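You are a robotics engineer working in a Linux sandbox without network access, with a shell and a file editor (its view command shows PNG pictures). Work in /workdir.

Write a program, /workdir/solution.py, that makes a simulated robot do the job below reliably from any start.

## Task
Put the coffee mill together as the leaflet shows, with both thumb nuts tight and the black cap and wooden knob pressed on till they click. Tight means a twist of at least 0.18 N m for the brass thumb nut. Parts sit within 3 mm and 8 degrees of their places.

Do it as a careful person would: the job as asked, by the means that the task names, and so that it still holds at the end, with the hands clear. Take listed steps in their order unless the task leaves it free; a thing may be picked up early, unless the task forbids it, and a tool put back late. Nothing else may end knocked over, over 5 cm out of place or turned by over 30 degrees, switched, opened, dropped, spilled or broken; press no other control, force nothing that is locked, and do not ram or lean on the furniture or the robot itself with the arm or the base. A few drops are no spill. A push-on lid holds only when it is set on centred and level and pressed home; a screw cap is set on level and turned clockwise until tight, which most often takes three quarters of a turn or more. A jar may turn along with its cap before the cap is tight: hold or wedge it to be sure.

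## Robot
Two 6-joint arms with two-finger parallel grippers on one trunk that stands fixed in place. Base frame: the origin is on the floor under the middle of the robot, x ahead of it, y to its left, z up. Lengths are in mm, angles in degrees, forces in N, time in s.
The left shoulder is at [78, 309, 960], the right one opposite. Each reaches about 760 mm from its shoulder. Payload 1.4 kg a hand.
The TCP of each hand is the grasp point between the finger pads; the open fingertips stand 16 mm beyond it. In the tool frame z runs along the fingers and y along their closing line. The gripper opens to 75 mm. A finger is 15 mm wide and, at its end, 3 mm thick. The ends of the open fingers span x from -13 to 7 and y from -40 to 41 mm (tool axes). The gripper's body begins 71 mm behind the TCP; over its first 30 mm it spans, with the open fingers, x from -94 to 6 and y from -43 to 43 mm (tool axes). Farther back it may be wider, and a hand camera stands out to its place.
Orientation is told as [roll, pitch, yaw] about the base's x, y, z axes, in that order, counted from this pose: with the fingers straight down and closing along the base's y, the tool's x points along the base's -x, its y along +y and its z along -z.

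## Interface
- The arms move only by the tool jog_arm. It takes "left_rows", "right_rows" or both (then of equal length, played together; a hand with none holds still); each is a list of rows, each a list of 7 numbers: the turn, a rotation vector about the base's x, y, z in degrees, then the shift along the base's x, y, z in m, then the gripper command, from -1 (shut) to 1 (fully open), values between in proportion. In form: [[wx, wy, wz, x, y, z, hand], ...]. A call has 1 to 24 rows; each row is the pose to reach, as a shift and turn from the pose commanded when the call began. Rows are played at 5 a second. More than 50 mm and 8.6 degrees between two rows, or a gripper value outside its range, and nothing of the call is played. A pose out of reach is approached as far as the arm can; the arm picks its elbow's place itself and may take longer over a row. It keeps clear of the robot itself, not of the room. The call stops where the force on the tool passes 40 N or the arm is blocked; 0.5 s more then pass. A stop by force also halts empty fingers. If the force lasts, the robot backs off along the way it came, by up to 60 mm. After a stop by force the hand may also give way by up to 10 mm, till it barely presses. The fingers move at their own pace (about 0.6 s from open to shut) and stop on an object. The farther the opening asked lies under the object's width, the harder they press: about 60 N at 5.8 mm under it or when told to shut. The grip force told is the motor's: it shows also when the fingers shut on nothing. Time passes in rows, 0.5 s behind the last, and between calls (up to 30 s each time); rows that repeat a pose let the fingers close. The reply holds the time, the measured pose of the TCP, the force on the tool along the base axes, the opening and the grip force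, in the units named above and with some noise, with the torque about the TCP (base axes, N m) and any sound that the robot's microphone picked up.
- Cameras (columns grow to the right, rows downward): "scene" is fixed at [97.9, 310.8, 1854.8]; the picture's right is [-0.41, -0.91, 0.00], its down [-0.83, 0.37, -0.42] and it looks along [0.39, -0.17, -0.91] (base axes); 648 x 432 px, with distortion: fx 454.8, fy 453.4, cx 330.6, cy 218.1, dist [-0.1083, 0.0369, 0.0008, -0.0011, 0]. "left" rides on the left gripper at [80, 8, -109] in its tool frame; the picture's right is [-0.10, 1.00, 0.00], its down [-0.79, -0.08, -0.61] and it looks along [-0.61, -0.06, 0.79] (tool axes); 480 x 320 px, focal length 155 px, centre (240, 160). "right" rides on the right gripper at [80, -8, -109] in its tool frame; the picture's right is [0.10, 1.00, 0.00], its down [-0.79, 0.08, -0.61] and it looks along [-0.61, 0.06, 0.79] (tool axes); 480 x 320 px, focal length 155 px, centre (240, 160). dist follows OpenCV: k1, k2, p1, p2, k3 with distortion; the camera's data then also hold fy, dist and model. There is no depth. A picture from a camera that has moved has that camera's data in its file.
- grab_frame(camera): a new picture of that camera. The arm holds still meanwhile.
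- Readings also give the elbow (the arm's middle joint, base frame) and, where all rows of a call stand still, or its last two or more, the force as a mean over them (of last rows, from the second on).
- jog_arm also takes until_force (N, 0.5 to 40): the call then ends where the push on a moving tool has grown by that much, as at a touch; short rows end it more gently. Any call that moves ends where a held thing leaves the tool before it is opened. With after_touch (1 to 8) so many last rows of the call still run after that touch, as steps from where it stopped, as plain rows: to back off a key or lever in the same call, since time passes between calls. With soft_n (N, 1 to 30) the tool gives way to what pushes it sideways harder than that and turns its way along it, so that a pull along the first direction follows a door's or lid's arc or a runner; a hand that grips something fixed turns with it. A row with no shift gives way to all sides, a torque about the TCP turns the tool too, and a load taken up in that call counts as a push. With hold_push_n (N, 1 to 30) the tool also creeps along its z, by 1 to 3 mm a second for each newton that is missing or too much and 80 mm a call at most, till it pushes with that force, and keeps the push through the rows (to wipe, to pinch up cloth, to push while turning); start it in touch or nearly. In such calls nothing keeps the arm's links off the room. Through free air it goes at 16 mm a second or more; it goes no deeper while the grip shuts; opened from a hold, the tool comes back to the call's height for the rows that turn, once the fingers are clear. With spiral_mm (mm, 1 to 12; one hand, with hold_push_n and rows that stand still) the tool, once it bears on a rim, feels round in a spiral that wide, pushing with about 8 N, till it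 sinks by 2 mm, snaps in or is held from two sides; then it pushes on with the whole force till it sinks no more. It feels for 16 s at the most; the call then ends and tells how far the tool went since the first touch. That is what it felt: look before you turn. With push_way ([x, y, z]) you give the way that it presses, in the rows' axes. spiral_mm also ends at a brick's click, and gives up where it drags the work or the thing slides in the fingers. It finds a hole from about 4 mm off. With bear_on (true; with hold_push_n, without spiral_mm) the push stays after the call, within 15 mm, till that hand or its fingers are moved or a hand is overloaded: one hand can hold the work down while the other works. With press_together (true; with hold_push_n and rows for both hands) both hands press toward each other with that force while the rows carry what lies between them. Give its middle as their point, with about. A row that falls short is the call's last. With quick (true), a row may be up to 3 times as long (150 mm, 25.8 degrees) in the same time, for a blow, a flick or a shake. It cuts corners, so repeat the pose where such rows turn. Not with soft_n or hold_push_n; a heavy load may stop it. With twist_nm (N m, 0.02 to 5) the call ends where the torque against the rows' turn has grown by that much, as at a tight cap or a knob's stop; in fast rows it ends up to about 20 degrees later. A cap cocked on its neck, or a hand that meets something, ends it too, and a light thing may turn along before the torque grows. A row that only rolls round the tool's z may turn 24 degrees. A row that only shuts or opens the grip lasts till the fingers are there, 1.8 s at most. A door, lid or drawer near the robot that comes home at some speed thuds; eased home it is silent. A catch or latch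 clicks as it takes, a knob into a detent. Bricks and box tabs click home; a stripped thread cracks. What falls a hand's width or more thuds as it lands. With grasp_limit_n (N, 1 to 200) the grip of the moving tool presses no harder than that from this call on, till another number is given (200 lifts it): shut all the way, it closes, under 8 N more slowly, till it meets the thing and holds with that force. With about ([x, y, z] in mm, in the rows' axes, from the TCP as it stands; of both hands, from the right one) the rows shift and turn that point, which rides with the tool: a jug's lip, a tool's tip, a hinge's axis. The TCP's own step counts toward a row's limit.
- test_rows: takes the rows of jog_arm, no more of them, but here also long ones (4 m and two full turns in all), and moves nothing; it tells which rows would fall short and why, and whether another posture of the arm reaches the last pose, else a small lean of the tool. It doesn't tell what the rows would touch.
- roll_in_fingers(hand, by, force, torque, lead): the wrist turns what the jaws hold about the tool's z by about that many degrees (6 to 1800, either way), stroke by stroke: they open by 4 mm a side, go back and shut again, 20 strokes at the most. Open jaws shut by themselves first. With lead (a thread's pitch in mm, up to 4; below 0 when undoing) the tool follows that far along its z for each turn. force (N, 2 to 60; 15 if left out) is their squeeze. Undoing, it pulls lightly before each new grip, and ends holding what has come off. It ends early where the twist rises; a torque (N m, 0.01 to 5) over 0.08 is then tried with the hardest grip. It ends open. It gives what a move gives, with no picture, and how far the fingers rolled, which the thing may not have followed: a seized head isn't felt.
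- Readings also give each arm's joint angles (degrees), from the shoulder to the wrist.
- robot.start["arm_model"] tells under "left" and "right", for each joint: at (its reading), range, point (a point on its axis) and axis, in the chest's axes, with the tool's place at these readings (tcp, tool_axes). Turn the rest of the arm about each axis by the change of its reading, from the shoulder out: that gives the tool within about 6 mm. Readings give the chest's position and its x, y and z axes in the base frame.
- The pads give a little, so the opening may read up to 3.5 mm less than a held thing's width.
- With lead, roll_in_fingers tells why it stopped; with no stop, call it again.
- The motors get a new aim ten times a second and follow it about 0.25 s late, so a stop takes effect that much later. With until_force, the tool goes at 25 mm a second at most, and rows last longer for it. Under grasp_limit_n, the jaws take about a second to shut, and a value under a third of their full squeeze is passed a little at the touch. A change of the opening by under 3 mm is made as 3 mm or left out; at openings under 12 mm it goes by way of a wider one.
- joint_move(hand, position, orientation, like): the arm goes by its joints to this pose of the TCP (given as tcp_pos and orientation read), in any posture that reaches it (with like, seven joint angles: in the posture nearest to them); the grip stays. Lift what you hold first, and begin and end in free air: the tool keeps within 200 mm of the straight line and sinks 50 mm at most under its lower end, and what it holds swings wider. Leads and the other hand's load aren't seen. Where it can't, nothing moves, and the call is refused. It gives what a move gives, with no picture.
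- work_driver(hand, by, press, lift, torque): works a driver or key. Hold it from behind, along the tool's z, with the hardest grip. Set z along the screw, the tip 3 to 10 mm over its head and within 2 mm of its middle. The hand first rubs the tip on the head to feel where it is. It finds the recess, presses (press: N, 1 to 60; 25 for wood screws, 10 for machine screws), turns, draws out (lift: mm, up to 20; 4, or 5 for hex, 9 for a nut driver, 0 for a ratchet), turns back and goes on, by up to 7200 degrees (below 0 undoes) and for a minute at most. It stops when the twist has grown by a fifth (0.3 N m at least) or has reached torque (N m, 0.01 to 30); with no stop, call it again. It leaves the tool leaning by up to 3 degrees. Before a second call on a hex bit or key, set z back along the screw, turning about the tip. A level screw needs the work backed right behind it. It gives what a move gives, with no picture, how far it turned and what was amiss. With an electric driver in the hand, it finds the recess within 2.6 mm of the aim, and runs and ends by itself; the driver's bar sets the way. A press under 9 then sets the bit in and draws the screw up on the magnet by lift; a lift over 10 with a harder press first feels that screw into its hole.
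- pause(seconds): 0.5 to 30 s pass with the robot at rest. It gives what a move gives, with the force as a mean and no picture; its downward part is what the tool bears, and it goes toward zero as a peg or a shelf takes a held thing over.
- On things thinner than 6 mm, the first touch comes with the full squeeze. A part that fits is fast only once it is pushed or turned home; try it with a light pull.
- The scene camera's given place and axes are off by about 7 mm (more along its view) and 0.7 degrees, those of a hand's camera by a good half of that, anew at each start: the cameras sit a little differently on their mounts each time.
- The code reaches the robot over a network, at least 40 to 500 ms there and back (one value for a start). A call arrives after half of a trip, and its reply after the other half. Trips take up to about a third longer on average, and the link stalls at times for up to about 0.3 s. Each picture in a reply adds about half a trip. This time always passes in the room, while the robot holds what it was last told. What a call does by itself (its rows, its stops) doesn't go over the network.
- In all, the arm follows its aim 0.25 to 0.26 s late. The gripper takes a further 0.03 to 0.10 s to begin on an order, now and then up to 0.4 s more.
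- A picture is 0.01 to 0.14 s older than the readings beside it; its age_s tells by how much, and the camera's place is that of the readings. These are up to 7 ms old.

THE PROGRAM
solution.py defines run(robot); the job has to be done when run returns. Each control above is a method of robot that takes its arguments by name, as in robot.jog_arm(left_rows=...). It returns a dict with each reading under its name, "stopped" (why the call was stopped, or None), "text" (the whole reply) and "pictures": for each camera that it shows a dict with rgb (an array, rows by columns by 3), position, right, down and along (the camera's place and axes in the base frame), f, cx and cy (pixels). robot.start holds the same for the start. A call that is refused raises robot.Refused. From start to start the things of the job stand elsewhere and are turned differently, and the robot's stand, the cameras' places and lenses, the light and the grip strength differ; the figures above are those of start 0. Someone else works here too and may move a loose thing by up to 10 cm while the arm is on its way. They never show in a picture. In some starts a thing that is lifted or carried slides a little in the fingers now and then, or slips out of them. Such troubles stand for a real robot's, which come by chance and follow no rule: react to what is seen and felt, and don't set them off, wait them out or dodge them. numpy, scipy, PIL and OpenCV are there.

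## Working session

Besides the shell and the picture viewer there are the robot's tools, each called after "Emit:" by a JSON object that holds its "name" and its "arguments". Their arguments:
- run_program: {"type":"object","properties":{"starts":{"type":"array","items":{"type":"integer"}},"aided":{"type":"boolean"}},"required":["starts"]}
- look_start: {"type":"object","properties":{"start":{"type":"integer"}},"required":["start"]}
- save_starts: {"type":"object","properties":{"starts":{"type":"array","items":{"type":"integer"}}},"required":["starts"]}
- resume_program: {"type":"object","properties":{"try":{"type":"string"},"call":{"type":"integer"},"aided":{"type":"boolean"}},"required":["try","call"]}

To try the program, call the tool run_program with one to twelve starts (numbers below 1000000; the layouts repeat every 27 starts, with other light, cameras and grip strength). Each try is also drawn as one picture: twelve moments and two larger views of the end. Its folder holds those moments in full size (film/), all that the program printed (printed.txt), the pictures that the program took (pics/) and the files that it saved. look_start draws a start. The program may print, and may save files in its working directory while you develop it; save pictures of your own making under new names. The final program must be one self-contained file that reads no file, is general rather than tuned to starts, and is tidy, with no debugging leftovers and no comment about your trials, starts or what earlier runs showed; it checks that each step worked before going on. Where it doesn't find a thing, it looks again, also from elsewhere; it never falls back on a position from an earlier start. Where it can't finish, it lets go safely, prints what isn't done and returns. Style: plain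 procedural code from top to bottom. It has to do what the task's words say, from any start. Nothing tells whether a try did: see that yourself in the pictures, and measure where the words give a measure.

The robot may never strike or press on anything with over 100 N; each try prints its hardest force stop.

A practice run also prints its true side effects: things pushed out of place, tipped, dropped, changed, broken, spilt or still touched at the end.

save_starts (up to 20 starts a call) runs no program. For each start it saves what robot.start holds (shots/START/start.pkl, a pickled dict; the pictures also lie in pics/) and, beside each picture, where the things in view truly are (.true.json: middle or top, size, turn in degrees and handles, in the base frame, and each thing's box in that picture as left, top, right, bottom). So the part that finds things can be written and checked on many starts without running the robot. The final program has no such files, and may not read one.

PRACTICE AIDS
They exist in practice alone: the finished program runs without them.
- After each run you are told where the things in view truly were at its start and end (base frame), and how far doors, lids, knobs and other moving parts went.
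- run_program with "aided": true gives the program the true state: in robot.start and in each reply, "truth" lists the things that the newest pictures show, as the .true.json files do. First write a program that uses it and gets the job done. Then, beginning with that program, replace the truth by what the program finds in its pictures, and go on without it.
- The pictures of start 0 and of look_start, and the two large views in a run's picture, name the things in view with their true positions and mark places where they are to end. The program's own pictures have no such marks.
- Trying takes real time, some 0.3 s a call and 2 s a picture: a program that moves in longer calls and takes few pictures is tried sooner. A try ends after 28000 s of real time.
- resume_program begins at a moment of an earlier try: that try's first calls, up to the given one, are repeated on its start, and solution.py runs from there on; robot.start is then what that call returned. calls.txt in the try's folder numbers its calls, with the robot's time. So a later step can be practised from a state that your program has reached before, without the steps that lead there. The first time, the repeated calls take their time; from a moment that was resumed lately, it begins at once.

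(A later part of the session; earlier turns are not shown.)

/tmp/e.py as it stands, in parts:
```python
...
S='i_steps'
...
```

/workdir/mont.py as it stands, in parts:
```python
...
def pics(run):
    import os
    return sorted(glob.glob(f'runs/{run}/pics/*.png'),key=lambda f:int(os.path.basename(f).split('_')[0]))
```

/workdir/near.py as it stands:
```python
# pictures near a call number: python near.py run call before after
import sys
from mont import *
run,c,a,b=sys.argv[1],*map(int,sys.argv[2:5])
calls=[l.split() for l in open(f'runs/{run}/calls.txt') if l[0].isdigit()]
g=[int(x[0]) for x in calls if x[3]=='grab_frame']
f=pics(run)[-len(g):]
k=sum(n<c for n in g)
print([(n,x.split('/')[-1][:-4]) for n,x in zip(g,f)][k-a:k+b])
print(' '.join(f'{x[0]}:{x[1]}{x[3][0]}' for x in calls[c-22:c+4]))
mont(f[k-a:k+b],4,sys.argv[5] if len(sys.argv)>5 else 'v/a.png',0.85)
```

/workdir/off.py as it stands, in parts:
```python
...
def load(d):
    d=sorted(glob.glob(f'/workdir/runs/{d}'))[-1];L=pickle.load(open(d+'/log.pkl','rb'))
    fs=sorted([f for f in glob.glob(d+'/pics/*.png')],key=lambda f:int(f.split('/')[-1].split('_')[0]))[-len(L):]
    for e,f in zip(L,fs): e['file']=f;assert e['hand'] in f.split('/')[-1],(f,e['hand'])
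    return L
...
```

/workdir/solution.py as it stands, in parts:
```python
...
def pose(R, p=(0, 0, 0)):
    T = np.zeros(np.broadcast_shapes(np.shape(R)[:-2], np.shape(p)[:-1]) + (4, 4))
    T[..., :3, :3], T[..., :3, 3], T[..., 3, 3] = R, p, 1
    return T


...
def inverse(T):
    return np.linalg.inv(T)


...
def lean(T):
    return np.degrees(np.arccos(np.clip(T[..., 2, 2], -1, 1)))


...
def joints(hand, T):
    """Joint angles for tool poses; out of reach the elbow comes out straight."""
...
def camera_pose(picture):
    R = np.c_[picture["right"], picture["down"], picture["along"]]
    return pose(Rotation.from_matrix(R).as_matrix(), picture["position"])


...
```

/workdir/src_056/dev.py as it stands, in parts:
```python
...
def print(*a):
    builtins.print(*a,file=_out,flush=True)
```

View /workdir/runs/056_start239/film.png

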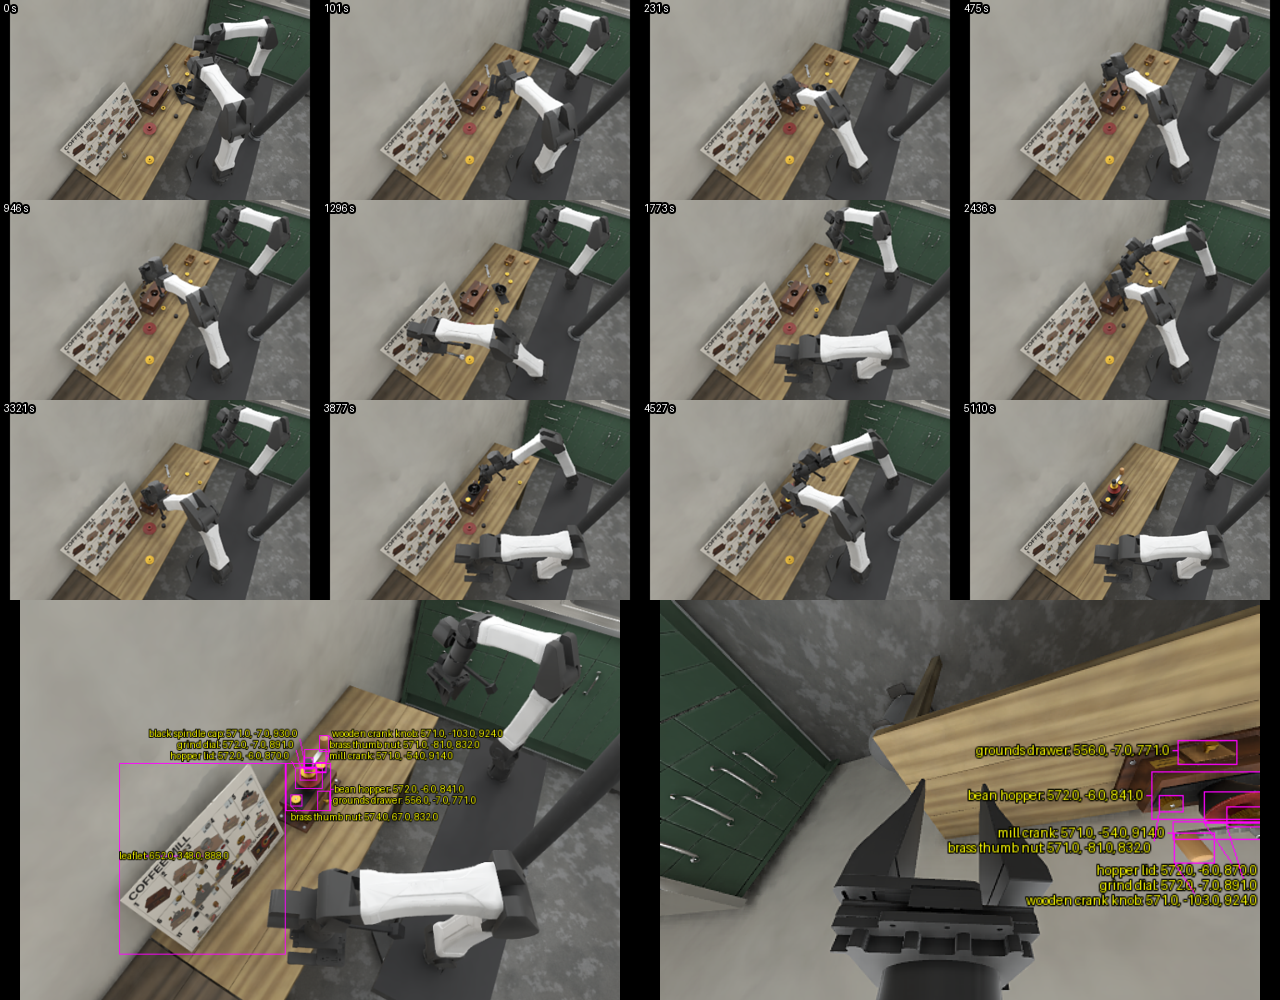

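Emit:
{"name": "run_program", "arguments": {"starts": [247,248,249,250,251,252,253,254,255,256,257,258]}}

```text
start 247: the program ran to its end; ended at 2381 s after 1688 calls; force stops 0; side effects: none; picture: runs/057_start247/film.png
truly, at the start (base frame, mm): grounds drawer middle [564.0, -211.0, 761.0], turned 31.0 degrees; ring burr middle [333.0, 119.0, 749.0], turned -169.0 degrees; burr spindle middle [408.0, 636.0, 806.0], turned 98.0 degrees; bean hopper middle [424.0, 153.0, 763.0], turned 91.0 degrees; brass bush middle [535.0, 439.0, 749.0], turned -170.0 degrees; hopper lid middle [450.0, 339.0, 752.0], turned 96.0 degrees; grind dial middle [461.0, 434.0, 749.0], turned 108.0 degrees; mill crank middle [564.0, -60.0, 755.0], turned 23.0 degrees; brass thumb nut middle [409.0, -26.0, 749.0], turned 147.0 degrees; brass thumb nut middle [357.0, -301.0, 749.0], turned -70.0 degrees; black spindle cap middle [390.0, 480.0, 750.0], turned 150.0 degrees; wooden crank knob middle [399.0, -202.0, 754.0], turned -75.0 degrees
truly, at the end (base frame, mm): grounds drawer middle [521.0, 129.0, 771.0], turned -92.0 degrees; bean hopper middle [536.0, 129.0, 841.0], turned 88.0 degrees; hopper lid middle [536.0, 130.0, 870.0], turned 71.0 degrees; grind dial middle [535.0, 129.0, 891.0], turned 87.0 degrees; mill crank middle [533.0, 82.0, 913.0], turned -92.0 degrees; brass thumb nut middle [539.0, 203.0, 832.0], turned 142.0 degrees; brass thumb nut middle [535.0, 55.0, 832.0], turned -43.0 degrees; black spindle cap middle [535.0, 129.0, 930.0], turned 101.0 degrees; wooden crank knob middle [531.0, 32.0, 923.0], turned -145.0 degrees; leaflet middle [629.0, 470.0, 888.0], turned -90.0 degrees
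Trouble: the left arm was stopped: stopped in row 7 (left hand): the held thing left the tool; the commanded pose is now the measured one
Trouble: the knob sticks
The mill is put together.

start 248: the program ran to its end; ended at 3550 s after 1997 calls; force stops 0; side effects: none; picture: runs/057_start248/film.png
truly, at the start (base frame, mm): grounds drawer middle [374.0, -367.0, 761.0], turned -11.0 degrees; ring burr middle [449.0, 333.0, 749.0], turned -132.0 degrees; burr spindle middle [345.0, -13.0, 806.0], turned 133.0 degrees; bean hopper middle [500.0, -252.0, 763.0], turned -86.0 degrees; brass bush middle [603.0, 22.0, 749.0], turned 170.0 degrees; hopper lid middle [354.0, 142.0, 752.0], turned -82.0 degrees; grind dial middle [455.0, 219.0, 749.0], turned 84.0 degrees; mill crank middle [595.0, -155.0, 755.0], turned -93.0 degrees; brass thumb nut middle [415.0, -168.0, 749.0], turned 96.0 degrees; brass thumb nut middle [338.0, -96.0, 749.0], turned 124.0 degrees; black spindle cap middle [371.0, 445.0, 750.0], turned 97.0 degrees; wooden crank knob middle [297.0, -216.0, 754.0], turned 86.0 degrees
truly, at the end (base frame, mm): grounds drawer middle [494.0, 11.0, 771.0], turned -93.0 degrees; bean hopper middle [510.0, 11.0, 841.0], turned -93.0 degrees; hopper lid middle [509.0, 10.0, 870.0], turned -99.0 degrees; grind dial middle [509.0, 11.0, 891.0], turned 85.0 degrees; mill crank middle [506.0, -36.0, 913.0], turned -94.0 degrees; brass thumb nut middle [506.0, -63.0, 832.0], turned 116.0 degrees; brass thumb nut middle [514.0, 85.0, 832.0], turned 119.0 degrees; black spindle cap middle [509.0, 11.0, 930.0], turned 45.0 degrees; wooden crank knob middle [503.0, -86.0, 923.0], turned -155.0 degrees; leaflet middle [598.0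, 359.0, 888.0], turned -96.0 degrees
The mill is put together.

start 249: the program ran to its end; ended at 2151 s after 1443 calls; force stops 0; side effects: none; picture: runs/057_start249/film.png
truly, at the start (base frame, mm): grounds drawer middle [620.0, -215.0, 761.0], turned 9.0 degrees; ring burr middle [434.0, -50.0, 749.0], turned 147.0 degrees; burr spindle middle [652.0, 47.0, 806.0], turned 87.0 degrees; bean hopper middle [556.0, -430.0, 763.0], turned -86.0 degrees; brass bush middle [525.0, 296.0, 749.0], turned 21.0 degrees; hopper lid middle [406.0, 384.0, 752.0], turned -116.0 degrees; grind dial middle [515.0, 468.0, 749.0], turned 172.0 degrees; mill crank middle [493.0, -218.0, 755.0], turned 135.0 degrees; brass thumb nut middle [376.0, -194.0, 749.0], turned -29.0 degrees; brass thumb nut middle [462.0, -438.0, 749.0], turned -151.0 degrees; black spindle cap middle [466.0, 169.0, 750.0], turned 163.0 degrees; wooden crank knob middle [366.0, -337.0, 754.0], turned -110.0 degrees; leaflet middle [631.0, 383.0, 888.0], turned -91.0 degrees
truly, at the end (base frame, mm): grounds drawer middle [525.0, 27.0, 771.0], turned -94.0 degrees; bean hopper middle [541.0, 26.0, 841.0], turned -93.0 degrees; hopper lid middle [541.0, 27.0, 870.0], turned -166.0 degrees; grind dial middle [541.0, 26.0, 891.0], turned 137.0 degrees; mill crank middle [536.0, -22.0, 913.0], turned -97.0 degrees; brass thumb nut middle [546.0, 100.0, 832.0], turned -35.0 degrees; brass thumb nut middle [537.0, -47.0, 832.0], turned -88.0 degrees; black spindle cap middle [541.0, 25.0, 931.0], turned 153.0 degrees; wooden crank knob middle [530.0, -71.0, 923.0], turned -156.0 degrees; leaflet middle [631.0, 383.0, 888.0], turned -91.0 degrees
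The mill is put together.

start 250: the program ran to its end; ended at 3201 s after 1897 calls; force stops 0; side effects: none; picture: runs/057_start250/film.png
truly, at the start (base frame, mm): grounds drawer middle [447.0, -289.0, 761.0], turned 7.0 degrees; ring burr middle [352.0, 529.0, 749.0], turned 115.0 degrees; burr spindle middle [434.0, 341.0, 806.0], turned -14.0 degrees; bean hopper middle [563.0, -21.0, 763.0], turned 163.0 degrees; brass bush middle [425.0, 287.0, 749.0], turned -153.0 degrees; hopper lid middle [495.0, 425.0, 752.0], turned 75.0 degrees; grind dial middle [477.0, 102.0, 749.0], turned -133.0 degrees; mill crank middle [582.0, -172.0, 755.0], turned 22.0 degrees; brass thumb nut middle [569.0, -255.0, 749.0], turned -135.0 degrees; brass thumb nut middle [433.0, -135.0, 749.0], turned -72.0 degrees; black spindle cap middle [438.0, 575.0, 750.0], turned -32.0 degrees; wooden crank knob middle [414.0, -29.0, 754.0], turned -141.0 degrees
truly, at the end (base frame, mm): grounds drawer middle [552.0, 173.0, 771.0], turned -89.0 degrees; bean hopper middle [569.0, 173.0, 841.0], turned 90.0 degrees; hopper lid middle [569.0, 173.0, 870.0], turned 50.0 degrees; grind dial middle [568.0, 173.0, 891.0], turned -86.0 degrees; mill crank middle [568.0, 126.0, 913.0], turned -89.0 degrees; brass thumb nut middle [570.0, 99.0, 832.0], turned -101.0 degrees; brass thumb nut middle [570.0, 247.0, 832.0], turned -66.0 degrees; black spindle cap middle [567.0, 173.0, 930.0], turned -76.0 degrees; wooden crank knob middle [568.0, 76.0, 923.0], turned -138.0 degrees; leaflet middle [652.0, 527.0, 888.0], turned -93.0 degrees
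Trouble: the crank is no longer where it was
Trouble: the knob is not home yet
The mill is put together.

start 251: the program ran to its end; ended at 733 s after 351 calls; force stops 0; side effects: none; picture: runs/057_start251/film.png
truly, at the start (base frame, mm): grounds drawer middle [618.0, -213.0, 761.0], turned 97.0 degrees; ring burr middle [527.0, 169.0, 749.0], turned -17.0 degrees; burr spindle middle [543.0, 248.0, 806.0], turned 87.0 degrees; bean hopper middle [486.0, -338.0, 763.0], turned -178.0 degrees; brass bush middle [500.0, 469.0, 749.0], turned 60.0 degrees; hopper lid middle [420.0, 219.0, 752.0], turned 44.0 degrees; grind dial middle [452.0, 392.0, 749.0], turned -1.0 degrees; mill crank middle [560.0, -465.0, 755.0], turned -3.0 degrees; brass thumb nut middle [493.0, -141.0, 749.0], turned -137.0 degrees; brass thumb nut middle [475.0, -197.0, 749.0], turned -128.0 degrees; black spindle cap middle [527.0, 390.0, 750.0], turned -180.0 degrees; wooden crank knob middle [430.0, -96.0, 754.0], turned -35.0 degrees; leaflet middle [694.0, 367.0, 888.0], turned -97.0 degrees
truly, at the end (base frame, mm): grounds drawer middle [589.0, 18.0, 771.0], turned -95.0 degrees; ring burr middle [605.0, 17.0, 809.0], turned -32.0 degrees; burr spindle middle [732.0, 48.0, 750.0], turned -169.0 degrees; bean hopper middle [486.0, -338.0, 763.0], turned -178.0 degrees; brass bush middle [500.0, 469.0, 749.0], turned 60.0 degrees; hopper lid middle [420.0, 219.0, 752.0], turned 44.0 degrees; grind dial middle [452.0, 392.0, 749.0], turned -1.0 degrees; mill crank middle [560.0, -465.0, 755.0], turned -3.0 degrees; brass thumb nut middle [493.0, -141.0, 749.0], turned -137.0 degrees; brass thumb nut middle [475.0, -197.0, 749.0], turned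 -128.0 degrees; black spindle cap middle [527.0, 390.0, 750.0], turned -180.0 degrees; wooden crank knob middle [430.0, -96.0, 754.0], turned -35.0 degrees; leaflet middle [694.0, 367.0, 888.0], turned -97.0 degrees
Trouble: the left arm was stopped: stopped in row 5 (left hand): the held thing left the tool; the commanded pose is now the measured one
Trouble: the left arm was stopped: stopped in row 10 (left hand): the held thing left the tool; the commanded pose is now the measured one
Trouble: the spindle or its place cannot be reached
Trouble: the spindle or its place cannot be reached
Trouble: the spindle or its place cannot be reached
Trouble: the spindle or its place cannot be reached
Trouble: the spindle or its place cannot be reached
Trouble: the spindle or its place cannot be reached
Trouble: the spindle or its place cannot be reached
Trouble: the spindle or its place cannot be reached
Giving up: the spindle or its place cannot be reached
Not fitted: spindle, hopper, left nut, right nut, bush, lid, dial, crank, cap, knob

start 252: the program ran to its end; ended at 3420 s after 2037 calls; force stops 0; side effects: none; picture: runs/057_start252/film.png
truly, at the start (base frame, mm): grounds drawer middle [422.0, -403.0, 761.0], turned -163.0 degrees; ring burr middle [406.0, 117.0, 749.0], turned -140.0 degrees; burr spindle middle [667.0, 86.0, 806.0], turned -170.0 degrees; bean hopper middle [541.0, -229.0, 763.0], turned -96.0 degrees; brass bush middle [342.0, 342.0, 749.0], turned -71.0 degrees; hopper lid middle [446.0, 316.0, 752.0], turned -92.0 degrees; grind dial middle [479.0, 440.0, 749.0], turned 79.0 degrees; mill crank middle [411.0, -36.0, 755.0], turned -152.0 degrees; brass thumb nut middle [422.0, -113.0, 749.0], turned -160.0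 degrees; black spindle cap middle [388.0, 486.0, 750.0], turned 42.0 degrees; wooden crank knob middle [663.0, -421.0, 754.0], turned -12.0 degrees; leaflet middle [629.0, 384.0, 888.0], turned -87.0 degrees; red tape gun middle [260.0, 792.0, 769.0], turned 13.0 degrees
truly, at the end (base frame, mm): grounds drawer middle [537.0, 35.0, 771.0], turned -89.0 degrees; bean hopper middle [552.0, 35.0, 841.0], turned -87.0 degrees; hopper lid middle [552.0, 35.0, 870.0], turned -121.0 degrees; grind dial middle [553.0, 36.0, 891.0], turned 34.0 degrees; mill crank middle [555.0, -12.0, 913.0], turned -87.0 degrees; brass thumb nut middle [550.0, 109.0, 832.0], turned -29.0 degrees; brass thumb nut middle [557.0, -38.0, 832.0], turned -147.0 degrees; black spindle cap middle [553.0, 35.0, 930.0], turned -15.0 degrees; wooden crank knob middle [557.0, -61.0, 923.0], turned -93.0 degrees; leaflet middle [629.0, 384.0, 888.0], turned -87.0 degrees
The mill is put together.

start 253: the program ran to its end; ended at 2392 s after 1651 calls; force stops 0; side effects: none; picture: runs/057_start253/film.png
truly, at the start (base frame, mm): grounds drawer middle [547.0, -147.0, 761.0], turned 68.0 degrees; ring burr middle [469.0, 206.0, 749.0], turned -77.0 degrees; burr spindle middle [314.0, 370.0, 806.0], turned 140.0 degrees; bean hopper middle [343.0, 97.0, 763.0], turned -93.0 degrees; brass bush middle [474.0, 288.0, 749.0], turned -104.0 degrees; hopper lid middle [397.0, 466.0, 752.0], turned -177.0 degrees; grind dial middle [331.0, 275.0, 749.0], turned -169.0 degrees; mill crank middle [388.0, -277.0, 755.0], turned 0.0 degrees; brass thumb nut middle [367.0, -68.0, 749.0], turned -93.0 degrees; brass thumb nut middle [594.0, -411.0, 749.0], turned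 31.0 degrees; black spindle cap middle [414.0, 313.0, 750.0], turned -134.0 degrees; wooden crank knob middle [363.0, -410.0, 754.0], turned -60.0 degrees
truly, at the end (base frame, mm): grounds drawer middle [486.0, 25.0, 771.0], turned -89.0 degrees; bean hopper middle [502.0, 25.0, 841.0], turned -90.0 degrees; hopper lid middle [502.0, 25.0, 870.0], turned 128.0 degrees; grind dial middle [502.0, 25.0, 891.0], turned 147.0 degrees; mill crank middle [502.0, -22.0, 913.0], turned -90.0 degrees; brass thumb nut middle [503.0, 100.0, 832.0], turned -95.0 degrees; brass thumb nut middle [503.0, -48.0, 832.0], turned 78.0 degrees; black spindle cap middle [501.0, 25.0, 930.0], turned -162.0 degrees; wooden crank knob middle [501.0, -71.0, 923.0], turned 135.0 degrees; leaflet middle [575.0, 385.0, 888.0], turned -89.0 degrees
Trouble: the fingers do not get down to the ring
Trouble: the hopper is no longer where it was
The mill is put together.

start 254: the program ran to its end; ended at 2730 s after 1883 calls; force stops 0; side effects: none; picture: runs/057_start254/film.png
truly, at the start (base frame, mm): grounds drawer middle [511.0, -353.0, 761.0], turned -105.0 degrees; ring burr middle [467.0, 448.0, 749.0], turned -16.0 degrees; burr spindle middle [465.0, 520.0, 806.0], turned 29.0 degrees; bean hopper middle [464.0, -80.0, 763.0], turned 179.0 degrees; brass bush middle [456.0, 363.0, 749.0], turned 61.0 degrees; hopper lid middle [410.0, 226.0, 752.0], turned -59.0 degrees; grind dial middle [395.0, 506.0, 749.0], turned 174.0 degrees; mill crank middle [600.0, -204.0, 755.0], turned -1.0 degrees; brass thumb nut middle [437.0, -215.0, 749.0], turned -178.0 degrees; brass thumb nut middle [378.0, 105.0, 749.0], turned 66.0 degrees; black spindle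 cap middle [385.0, 423.0, 750.0], turned -132.0 degrees; wooden crank knob middle [504.0, -227.0, 754.0], turned -78.0 degrees; leaflet middle [617.0, 429.0, 888.0], turned -94.0 degrees
truly, at the end (base frame, mm): grounds drawer middle [526.0, 90.0, 771.0], turned -91.0 degrees; bean hopper middle [542.0, 90.0, 841.0], turned 88.0 degrees; hopper lid middle [541.0, 90.0, 870.0], turned -59.0 degrees; grind dial middle [541.0, 90.0, 891.0], turned 146.0 degrees; mill crank middle [539.0, 43.0, 913.0], turned -93.0 degrees; brass thumb nut middle [541.0, 16.0, 832.0], turned -153.0 degrees; brass thumb nut middle [545.0, 164.0, 832.0], turned 54.0 degrees; black spindle cap middle [541.0, 90.0, 930.0], turned -171.0 degrees; wooden crank knob middle [536.0, -7.0, 923.0], turned -153.0 degrees; leaflet middle [617.0, 429.0, 888.0], turned -94.0 degrees
Trouble: the drawer is no longer where it was
Trouble: the bush does not go on
The mill is put together.

start 255: the program ran to its end; ended at 2617 s after 1458 calls; force stops 0; side effects: none; picture: runs/057_start255/film.png
truly, at the start (base frame, mm): grounds drawer middle [529.0, -423.0, 761.0], turned -60.0 degrees; ring burr middle [375.0, -98.0, 749.0], turned 45.0 degrees; burr spindle middle [381.0, 250.0, 806.0], turned 18.0 degrees; bean hopper middle [515.0, -245.0, 763.0], turned 168.0 degrees; brass bush middle [326.0, -4.0, 749.0], turned 9.0 degrees; hopper lid middle [386.0, 134.0, 752.0], turned -109.0 degrees; grind dial middle [414.0, 352.0, 749.0], turned 61.0 degrees; mill crank middle [350.0, -259.0, 755.0], turned -96.0 degrees; brass thumb nut middle [347.0, -473.0, 749.0], turned 3.0 degrees; brass thumb nut middle [424.0, -352.0, 749.0], turned -25.0 degrees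; black spindle cap middle [304.0, 375.0, 750.0], turned 151.0 degrees; wooden crank knob middle [286.0, -91.0, 754.0], turned 134.0 degrees; leaflet middle [596.0, 333.0, 888.0], turned -91.0 degrees; red tape gun middle [254.0, 764.0, 769.0], turned 9.0 degrees
truly, at the end (base frame, mm): grounds drawer middle [482.0, -10.0, 771.0], turned -90.0 degrees; bean hopper middle [499.0, -11.0, 841.0], turned -91.0 degrees; hopper lid middle [499.0, -11.0, 870.0], turned -134.0 degrees; grind dial middle [499.0, -11.0, 891.0], turned 28.0 degrees; mill crank middle [496.0, -59.0, 913.0], turned -94.0 degrees; brass thumb nut middle [497.0, -84.0, 832.0], turned 80.0 degrees; brass thumb nut middle [500.0, 64.0, 832.0], turned -51.0 degrees; black spindle cap middle [499.0, -12.0, 931.0], turned 55.0 degrees; wooden crank knob middle [493.0, -108.0, 923.0], turned 153.0 degrees; leaflet middle [596.0, 333.0, 888.0], turned -91.0 degrees; red tape gun middle [254.0, 764.0, 769.0], turned 9.0 degrees
The mill is put together.

start 256: the program ran to its end; ended at 3769 s after 1894 calls; force stops 1, the hardest at 40 N; side effects: none; picture: runs/057_start256/film.png
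truly, at the start (base frame, mm): grounds drawer middle [474.0, -340.0, 761.0], turned 93.0 degrees; ring burr middle [617.0, 51.0, 749.0], turned -39.0 degrees; burr spindle middle [456.0, 306.0, 806.0], turned -135.0 degrees; bean hopper middle [493.0, -132.0, 763.0], turned -18.0 degrees; brass bush middle [610.0, 141.0, 749.0], turned 177.0 degrees; hopper lid middle [392.0, 486.0, 752.0], turned 104.0 degrees; grind dial middle [302.0, 400.0, 749.0], turned 64.0 degrees; mill crank middle [340.0, 89.0, 755.0], turned -71.0 degrees; brass thumb nut middle [582.0, -306.0, 749.0], turned -102.0 degrees; brass thumb nut middle [563.0, -249.0, 749.0], turned 83.0 degrees; black spindle cap middle [305.0, 496.0, 750.0], turned 63.0 degrees; wooden crank knob middle [320.0, -72.0, 754.0], turned 168.0 degrees; leaflet middle [554.0, 464.0, 888.0], turned -84.0 degrees
truly, at the end (base frame, mm): grounds drawer middle [484.0, 109.0, 771.0], turned -83.0 degrees; bean hopper middle [501.0, 111.0, 841.0], turned -84.0 degrees; hopper lid middle [501.0, 110.0, 870.0], turned 50.0 degrees; grind dial middle [500.0, 111.0, 891.0], turned -18.0 degrees; mill crank middle [505.0, 64.0, 914.0], turned -84.0 degrees; brass thumb nut middle [508.0, 38.0, 832.0], turned -67.0 degrees; brass thumb nut middle [492.0, 185.0, 832.0], turned 97.0 degrees; black spindle cap middle [500.0, 110.0, 931.0], turned -3.0 degrees; wooden crank knob middle [511.0, 15.0, 924.0], turned -149.0 degrees; leaflet middle [554.0, 464.0, 888.0], turned -84.0 degrees
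Trouble: the bush is no longer where it was
Trouble: the crank is no longer where it was
The mill is put together.

start 257: the program ran to its end; ended at 2580 s after 1511 calls; force stops 0; side effects: none; picture: runs/057_start257/film.png
truly, at the start (base frame, mm): grounds drawer middle [432.0, -253.0, 761.0], turned -107.0 degrees; ring burr middle [458.0, 346.0, 749.0], turned -125.0 degrees; burr spindle middle [450.0, 449.0, 806.0], turned -18.0 degrees; bean hopper middle [334.0, 138.0, 763.0], turned -99.0 degrees; brass bush middle [457.0, 267.0, 749.0], turned 169.0 degrees; hopper lid middle [296.0, 306.0, 752.0], turned 75.0 degrees; grind dial middle [348.0, 618.0, 749.0], turned -101.0 degrees; mill crank middle [427.0, -132.0, 755.0], turned -165.0 degrees; brass thumb nut middle [547.0, -125.0, 749.0], turned 30.0 degrees; brass thumb nut middle [410.0, -15.0, 749.0], turned -39.0 degrees; black spindle cap middle [440.0, 516.0, 750.0], turned 54.0 degrees; wooden crank knob middle [564.0, -33.0, 754.0], turned 44.0 degrees; leaflet middle [582.0, 472.0, 888.0], turned -91.0 degrees
truly, at the end (base frame, mm): grounds drawer middle [485.0, 110.0, 771.0], turned -92.0 degrees; bean hopper middle [501.0, 110.0, 841.0], turned -93.0 degrees; hopper lid middle [500.0, 111.0, 870.0], turned 58.0 degrees; grind dial middle [501.0, 110.0, 891.0], turned -153.0 degrees; mill crank middle [498.0, 63.0, 913.0], turned -93.0 degrees; brass thumb nut middle [499.0, 36.0, 832.0], turned 56.0 degrees; brass thumb nut middle [504.0, 184.0, 832.0], turned -69.0 degrees; black spindle cap middle [501.0, 110.0, 930.0], turned 1.0 degrees; wooden crank knob middle [495.0, 13.0, 923.0], turned 143.0 degrees; leaflet middle [582.0, 472.0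, 888.0], turned -91.0 degrees
The mill is put together.

start 258: the program ran to its end; ended at 2458 s after 1738 calls; force stops 0; side effects: none; picture: runs/057_start258/film.png
truly, at the start (base frame, mm): grounds drawer middle [518.0, -258.0, 761.0], turned 76.0 degrees; ring burr middle [359.0, 257.0, 749.0], turned 153.0 degrees; burr spindle middle [442.0, 412.0, 806.0], turned 140.0 degrees; bean hopper middle [565.0, -69.0, 763.0], turned -16.0 degrees; brass bush middle [365.0, 588.0, 749.0], turned -126.0 degrees; hopper lid middle [334.0, 487.0, 752.0], turned -151.0 degrees; grind dial middle [434.0, 615.0, 749.0], turned 95.0 degrees; mill crank middle [363.0, 100.0, 755.0], turned 104.0 degrees; brass thumb nut middle [448.0, 40.0, 749.0], turned -91.0 degrees; brass thumb nut middle [375.0, -200.0, 749.0], turned -126.0 degrees; black spindle cap middle [356.0, 387.0, 750.0], turned -179.0 degrees; wooden crank knob middle [395.0, -110.0, 754.0], turned 152.0 degrees; leaflet middle [559.0, 562.0, 888.0], turned -84.0 degrees
truly, at the end (base frame, mm): grounds drawer middle [486.0, 208.0, 771.0], turned -84.0 degrees; bean hopper middle [502.0, 209.0, 841.0], turned -84.0 degrees; hopper lid middle [501.0, 209.0, 870.0], turned 159.0 degrees; grind dial middle [501.0, 209.0, 891.0], turned 31.0 degrees; mill crank middle [506.0, 162.0, 913.0], turned -84.0 degrees; brass thumb nut middle [495.0, 284.0, 832.0], turned -99.0 degrees; brass thumb nut middle [509.0, 136.0, 832.0], turned -151.0 degrees; black spindle cap middle [501.0, 209.0, 931.0], turned 153.0 degrees; wooden crank knob middle [511.0, 113.0, 923.0], turned -66.0 degrees; leaflet middle [559.0, 562.0, 888.0], turned -84.0 degrees
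Trouble: the knob is no longer where it was
The mill is put together.
```

```bash
cd /workdir; for s in 251 256; do grep -n "joint_move" runs/057_start$s/calls.txt | tr '\n' ';'; echo; done; python - <<'E'
from mont import *
f=pics('057_start251')
print(' '.join(x.split('/')[-1][:-4].replace('_left','L').replace('_right','R') for x in f[-75:]))
E
grep -l "left the tool" runs/04[4-9]*/printed.txt runs/05*/printed.txt | wc -l; for f in runs/04[4-9]*/out.txt runs/05*/out.txt; do awk -v f=$f '/ plan /{p=$2} / away /{p=$2} /left the tool/{print f,p}' $f; done | sort -u | sed 's/runs.//;s/.out.txt//' | tr '\n' ';'
```

```text
1:1 0.9 s joint_move;2:2 1.8 s joint_move;251:251 484.1 s joint_move;252:252 485.1 s joint_move;312:312 623.6 s joint_move;313:313 624.5 s joint_move;
1:1 0.9 s joint_move;2:2 2.1 s joint_move;1485:1485 3028.8 s joint_move;1486:1486 3029.9 s joint_move;
168L 171R 172L 181R 182L 184R 185L 187R 188L 195R 198L 206L 207R 214L 216L 218L 232L 235R 237L 238R 241L 242R 244L 245R 251L 252R 255L 256R 258L 259R 264L 265R 267L 268R 272L 273R 276L 278L 281L 292L 294L 296L 300L 302R 305R 307R 309R 314L 317L 319L 321L 323L 325L 327L 329L 333L 335L 337L 350L 358L 360L 362L 364L 367R 369R 372R 374R 378L 381L 383L 385L 387L 389L 391L 393L
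10
044_start33 hopper;044_start33 ring;044_start35 left;044_start37 hopper;044_start37 right;045_start13 hopper;045_start13 ring;045_start9 drawer;047_start8 ;048_start59 knob;048_start59 right;048_start67 left;048_start67 spindle;049_start103 ring;049_start105 crank;049_start106 crank;049_start108 crank;049_start109 ring;050_start112 right;050_start113 hopper;050_start118 hopper;050_start121 bush;050_start122 lid;051_start124 ring;051_start132 right;053_start217 ring;053_start220 crank;053_start221 spindle;053_start222 right;
```

View /workdir/runs/057_start251/film.png

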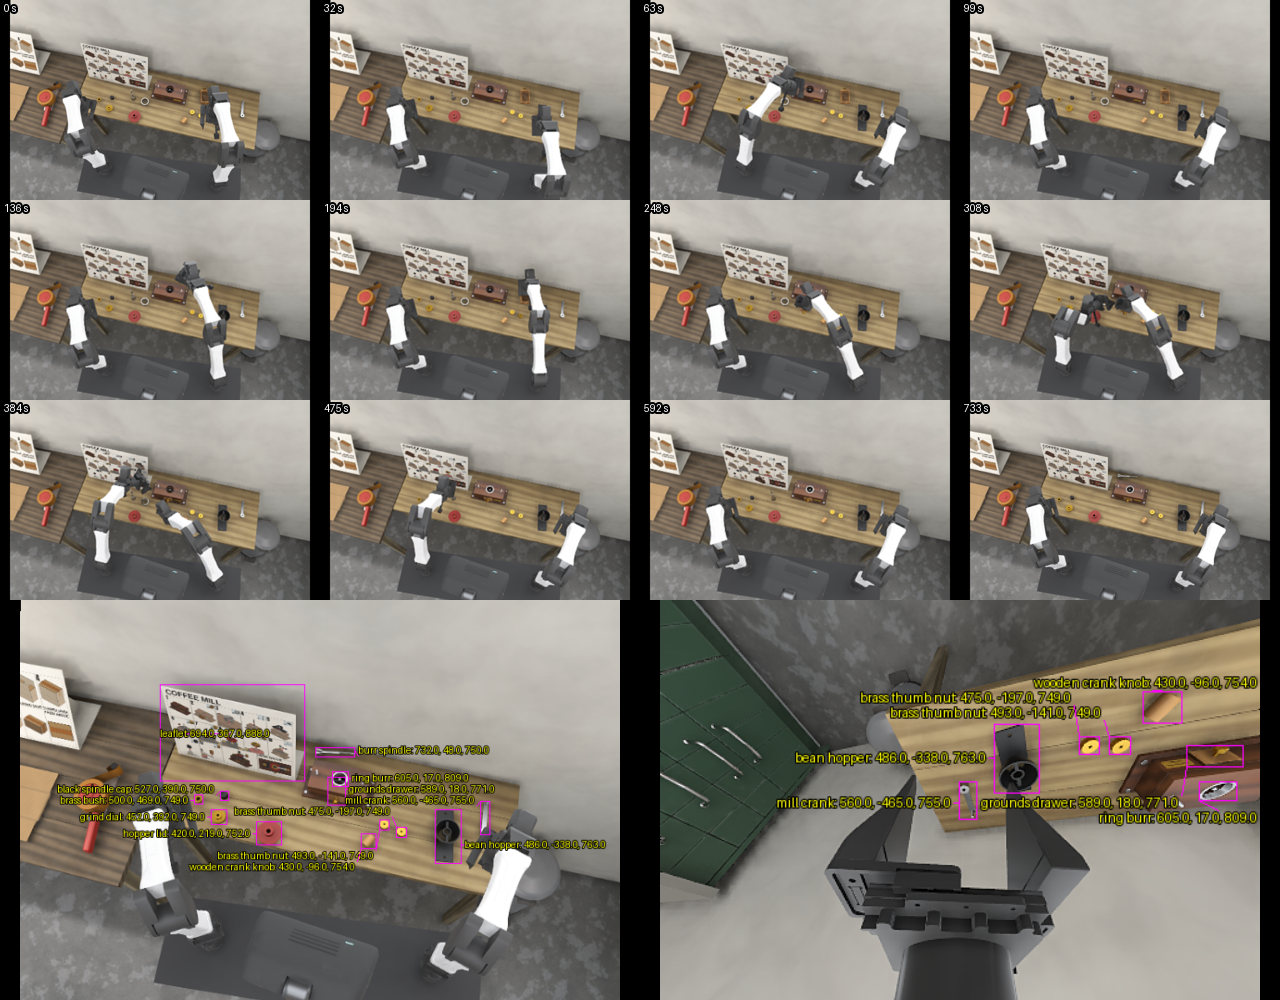

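```bash
cd /workdir && python near.py 057_start251 311 10 2 v/a.png; sed -n 240,253p runs/057_start251/calls.txt | tr '\n' ';'; python - <<'E'
import json,numpy as np
from scipy.spatial.transform import Rotation as R
import solution as S
mount=S.pose(R.from_matrix(np.c_[[-0.10,1,0],[-0.79,-0.08,-0.61],[-0.61,-0.06,0.79]]).as_matrix(),[80,8,-109])
for n in (281,292,337,350,358):
    p=json.load(open(f'runs/057_start251/pics/{n}_left.json'));T=S.camera_pose(p)@S.inverse(mount)
    print(n,T[:3,3].round(1),S.joints('left',T).round(1),180-S.lean(T))
E
python near.py 057_start256 1484 5 3 v/b.png
```

```text
[(280, '319_left'), (282, '321_left'), (284, '323_left'), (286, '325_left'), (288, '327_left'), (290, '329_left'), (293, '333_left'), (295, '335_left'), (297, '337_left'), (310, '350_left'), (317, '358_left'), (319, '360_left')]
290:587.9g 291:592.2j 292:598.0j 293:598.2g 294:601.0j 295:601.2g 296:603.4j 297:603.6g 298:604.9j 299:606.1j 300:607.2j 301:608.4j 302:609.5j 303:610.7j 304:611.8j 305:613.0j 306:614.2j 307:615.3j 308:616.9j 309:619.0j 310:619.2g 311:622.6j 312:623.6j 313:624.5j 314:625.5j 315:627.0j
240 469.8 s jog_arm;241 470.0 s grab_frame;242 472.9 s jog_arm;243 473.2 s grab_frame;244 475.4 s jog_arm;245 475.6 s grab_frame;246 477.0 s jog_arm;247 478.1 s jog_arm;248 479.3 s jog_arm;249 480.9 s jog_arm;250 483.1 s jog_arm;251 484.1 s joint_move;252 485.1 s joint_move;253 486.1 s jog_arm;281 [538.2 247.5 849.2] [ -5.4  27.2 110.1   0.2  -3.6  -4.2] 42.66732631509893
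292 [506.9 255.6 894.5] [ -4.5  15.2 116.4   4.   -4.7  -5.7] 44.580257635712115
337 [535.  247.  849.7] [ -7.3  26.5 111.1  -0.2   3.8   3.9] 42.80445395323679
350 [536.8 246.6 886.6] [ -7.2  22.7 107.2   7.2   3.5   4.1] 43.02380258147588
358 [ 570.2   24.4 1048.4] [-28.8  27.5  73.5  19.    2.1   2.3] 60.06568157211973
[(1458, '1529_right'), (1459, '1530_left'), (1463, '1534_left'), (1464, '1535_right'), (1468, '1539_left'), (1493, '1565_left'), (1494, '1566_right'), (1497, '1569_left')]
1463:2983.7g 1464:2984.4g 1465:2990.6j 1466:2991.7j 1467:2996.4j 1468:2996.8g 1469:2999.7j 1470:3001.1j 1471:3002.4j 1472:3003.8j 1473:3005.5j 1474:3008.5j 1475:3010.5j 1476:3012.4j 1477:3014.4j 1478:3016.4j 1479:3018.3j 1480:3020.3j 1481:3022.2j 1482:3024.3j 1483:3026.2j 1484:3027.7j 1485:3028.8j 1486:3029.9j 1487:3031.7j 1488:3033.4j
```

View /workdir/v/a.png

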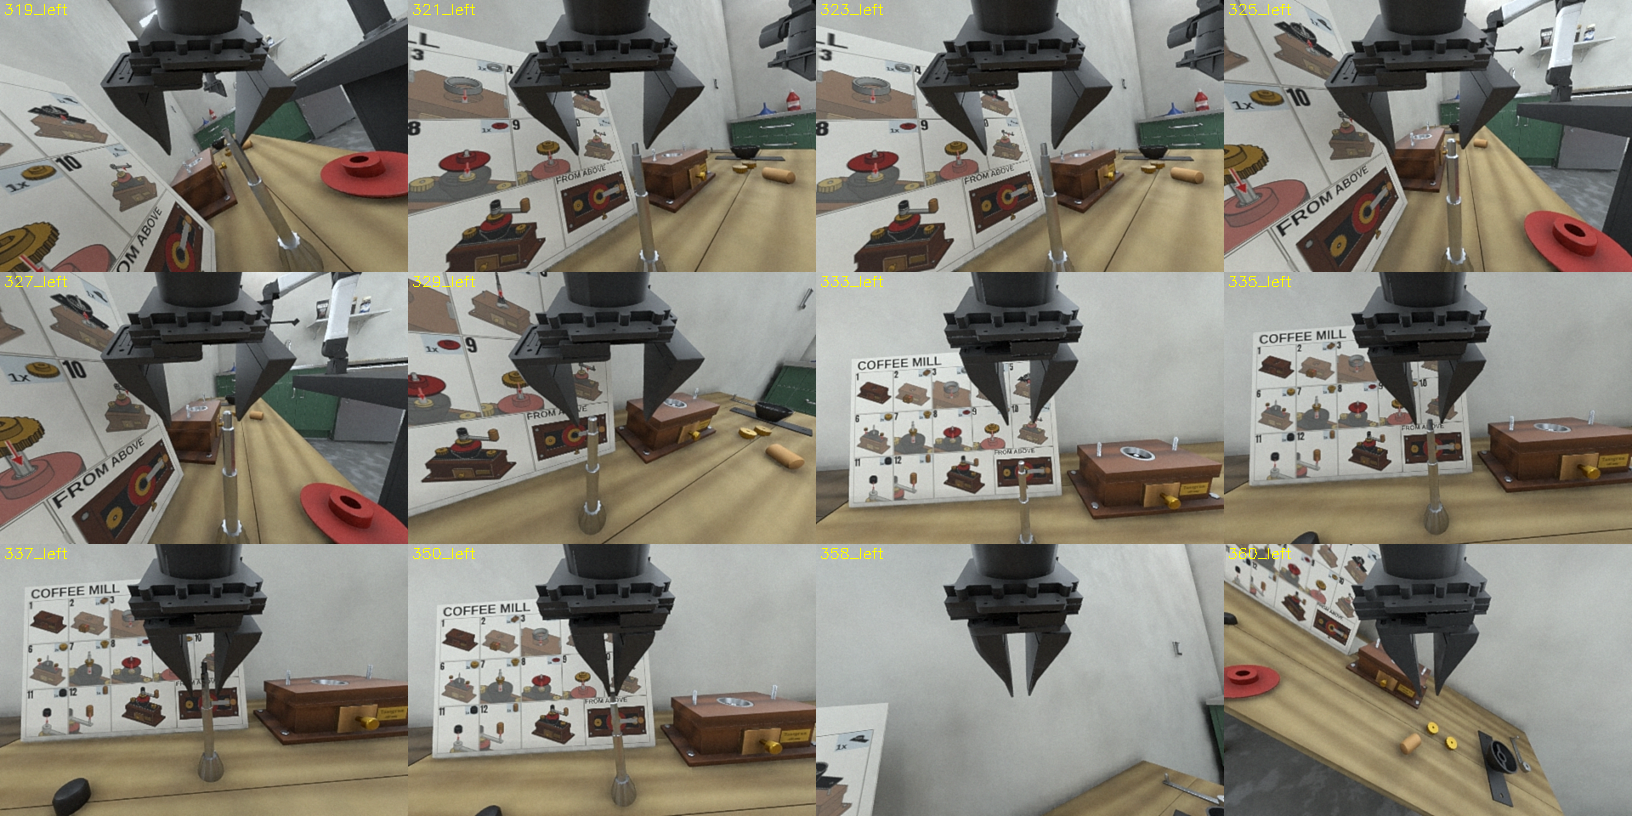

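View /workdir/v/b.png

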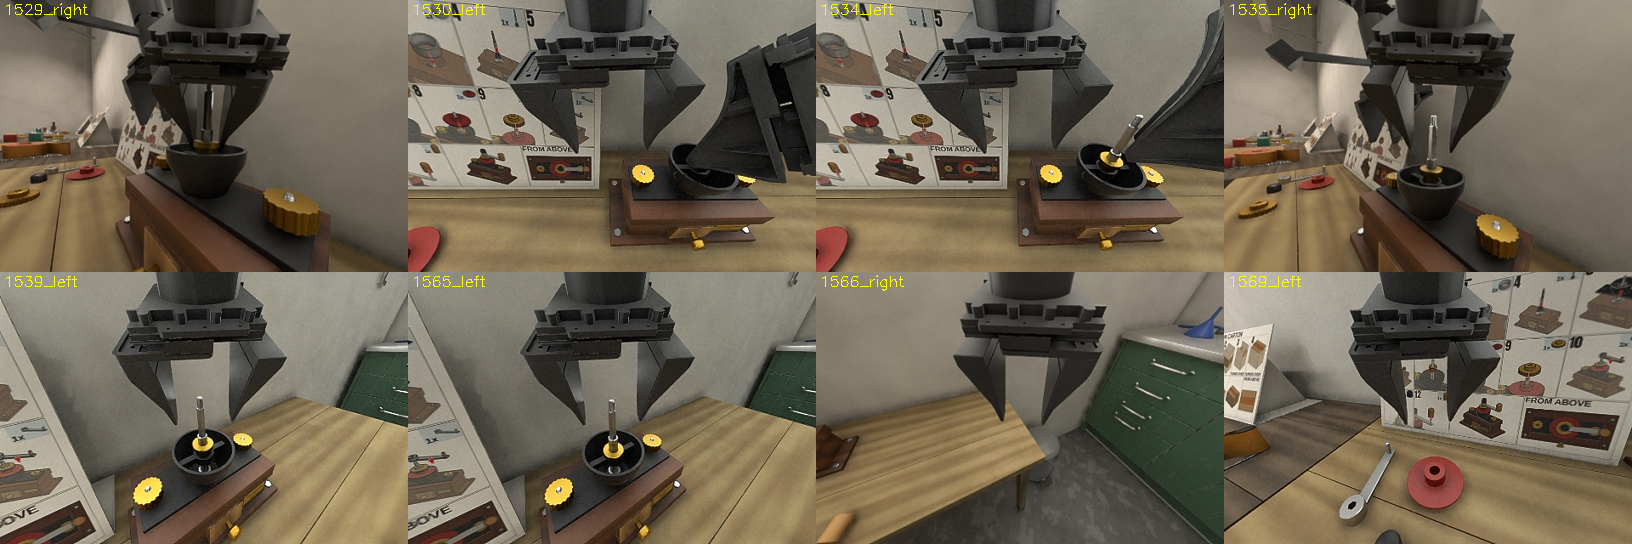

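```bash
cd /workdir && cmp solution.py solution_056.py && echo same && python3 -m py_compile solution.py && wc -l solution.py && grep -nE "open\(|truth|pickle|imwrite|imread|np\.load|np\.save|\.save\(|start [0-9]+|TODO|debug" solution.py | head -20; grep -nE "^(import|from) " solution.py; tail -70 solution.py
```

```text
same
2276 solution.py
7:from contextlib import suppress
8:from itertools import product
9:from types import SimpleNamespace as Record
11:import cv2
12:import numpy as np
13:from scipy.optimize import least_squares
14:from scipy.spatial.transform import Rotation

def find_lost():
    for lost in [item for item in world.things.values() if item.state == "lost"]:
        try:
            look_for_parts([], world.things.pop(lost.name))
            examine(world.things[lost.name], 14)
        finally:
            lost.state = "placed" if lost.entered else "lost"
            world.things.setdefault(lost.name, lost)
            world.room.pop("unknown", None)


def install(name):
    """Take a part from wherever it is to its seat and make sure that it is home."""
    part, seat = world.things[name], seat_of(name)
    if part.state == "loose":
        (start_drawer if name == "drawer" else set_on)(part)
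    if name == "drawer":
        push_drawer(part, seat)
    elif part.kind == "nut":
        inspect(part, seat)
        tighten(part, seat)
    elif not is_home(part, seat):
        if name in ("ring", "bush"):
            press(part, seat, 44 if name == "ring" else 17)
        else:
            (pinch_knob if name == "knob" else set_on)(part)
        if not is_home(part, seat):
            raise Trouble(f"the {name} is not home yet")
    part.state = "fitted"


def is_home(part, seat):
    return inspect(part, seat) and (clicked() or part.kind not in ("cap", "knob"))


def persist(action, *arguments):
    """Try an action again and again, each time from free hands and with all parts found."""
    for tries_left in range(TRIES, -1, -1):
        try:
            free_hands()
            find_lost()
            return action(*arguments)
        except (Trouble, world.robot.Refused) as trouble:
            print(f"Trouble: {trouble}")
            if not tries_left:
                raise
            if not isinstance(trouble, Trouble):
                hold_still()


def assemble():
    for name in list(STEPS)[1:]:
        persist(clear_away, name)
    for name in STEPS:
        persist(install, name)


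def run(robot):
    start_up(robot)
    try:
        survey()
        assemble()
    except (Trouble, robot.Refused) as trouble:
        print(f"Giving up: {trouble}")
    for action, *arguments in [(free_hands,), (free_hands,), (park, "left"), (park, "right")]:
        with suppress(Trouble, robot.Refused):
            action(*arguments)
    undone = [name for name in STEPS if name not in world.things or world.things[name].state != "fitted"]
    print("Not fitted: " + ", ".join(undone) if undone else "The mill is put together.")
```

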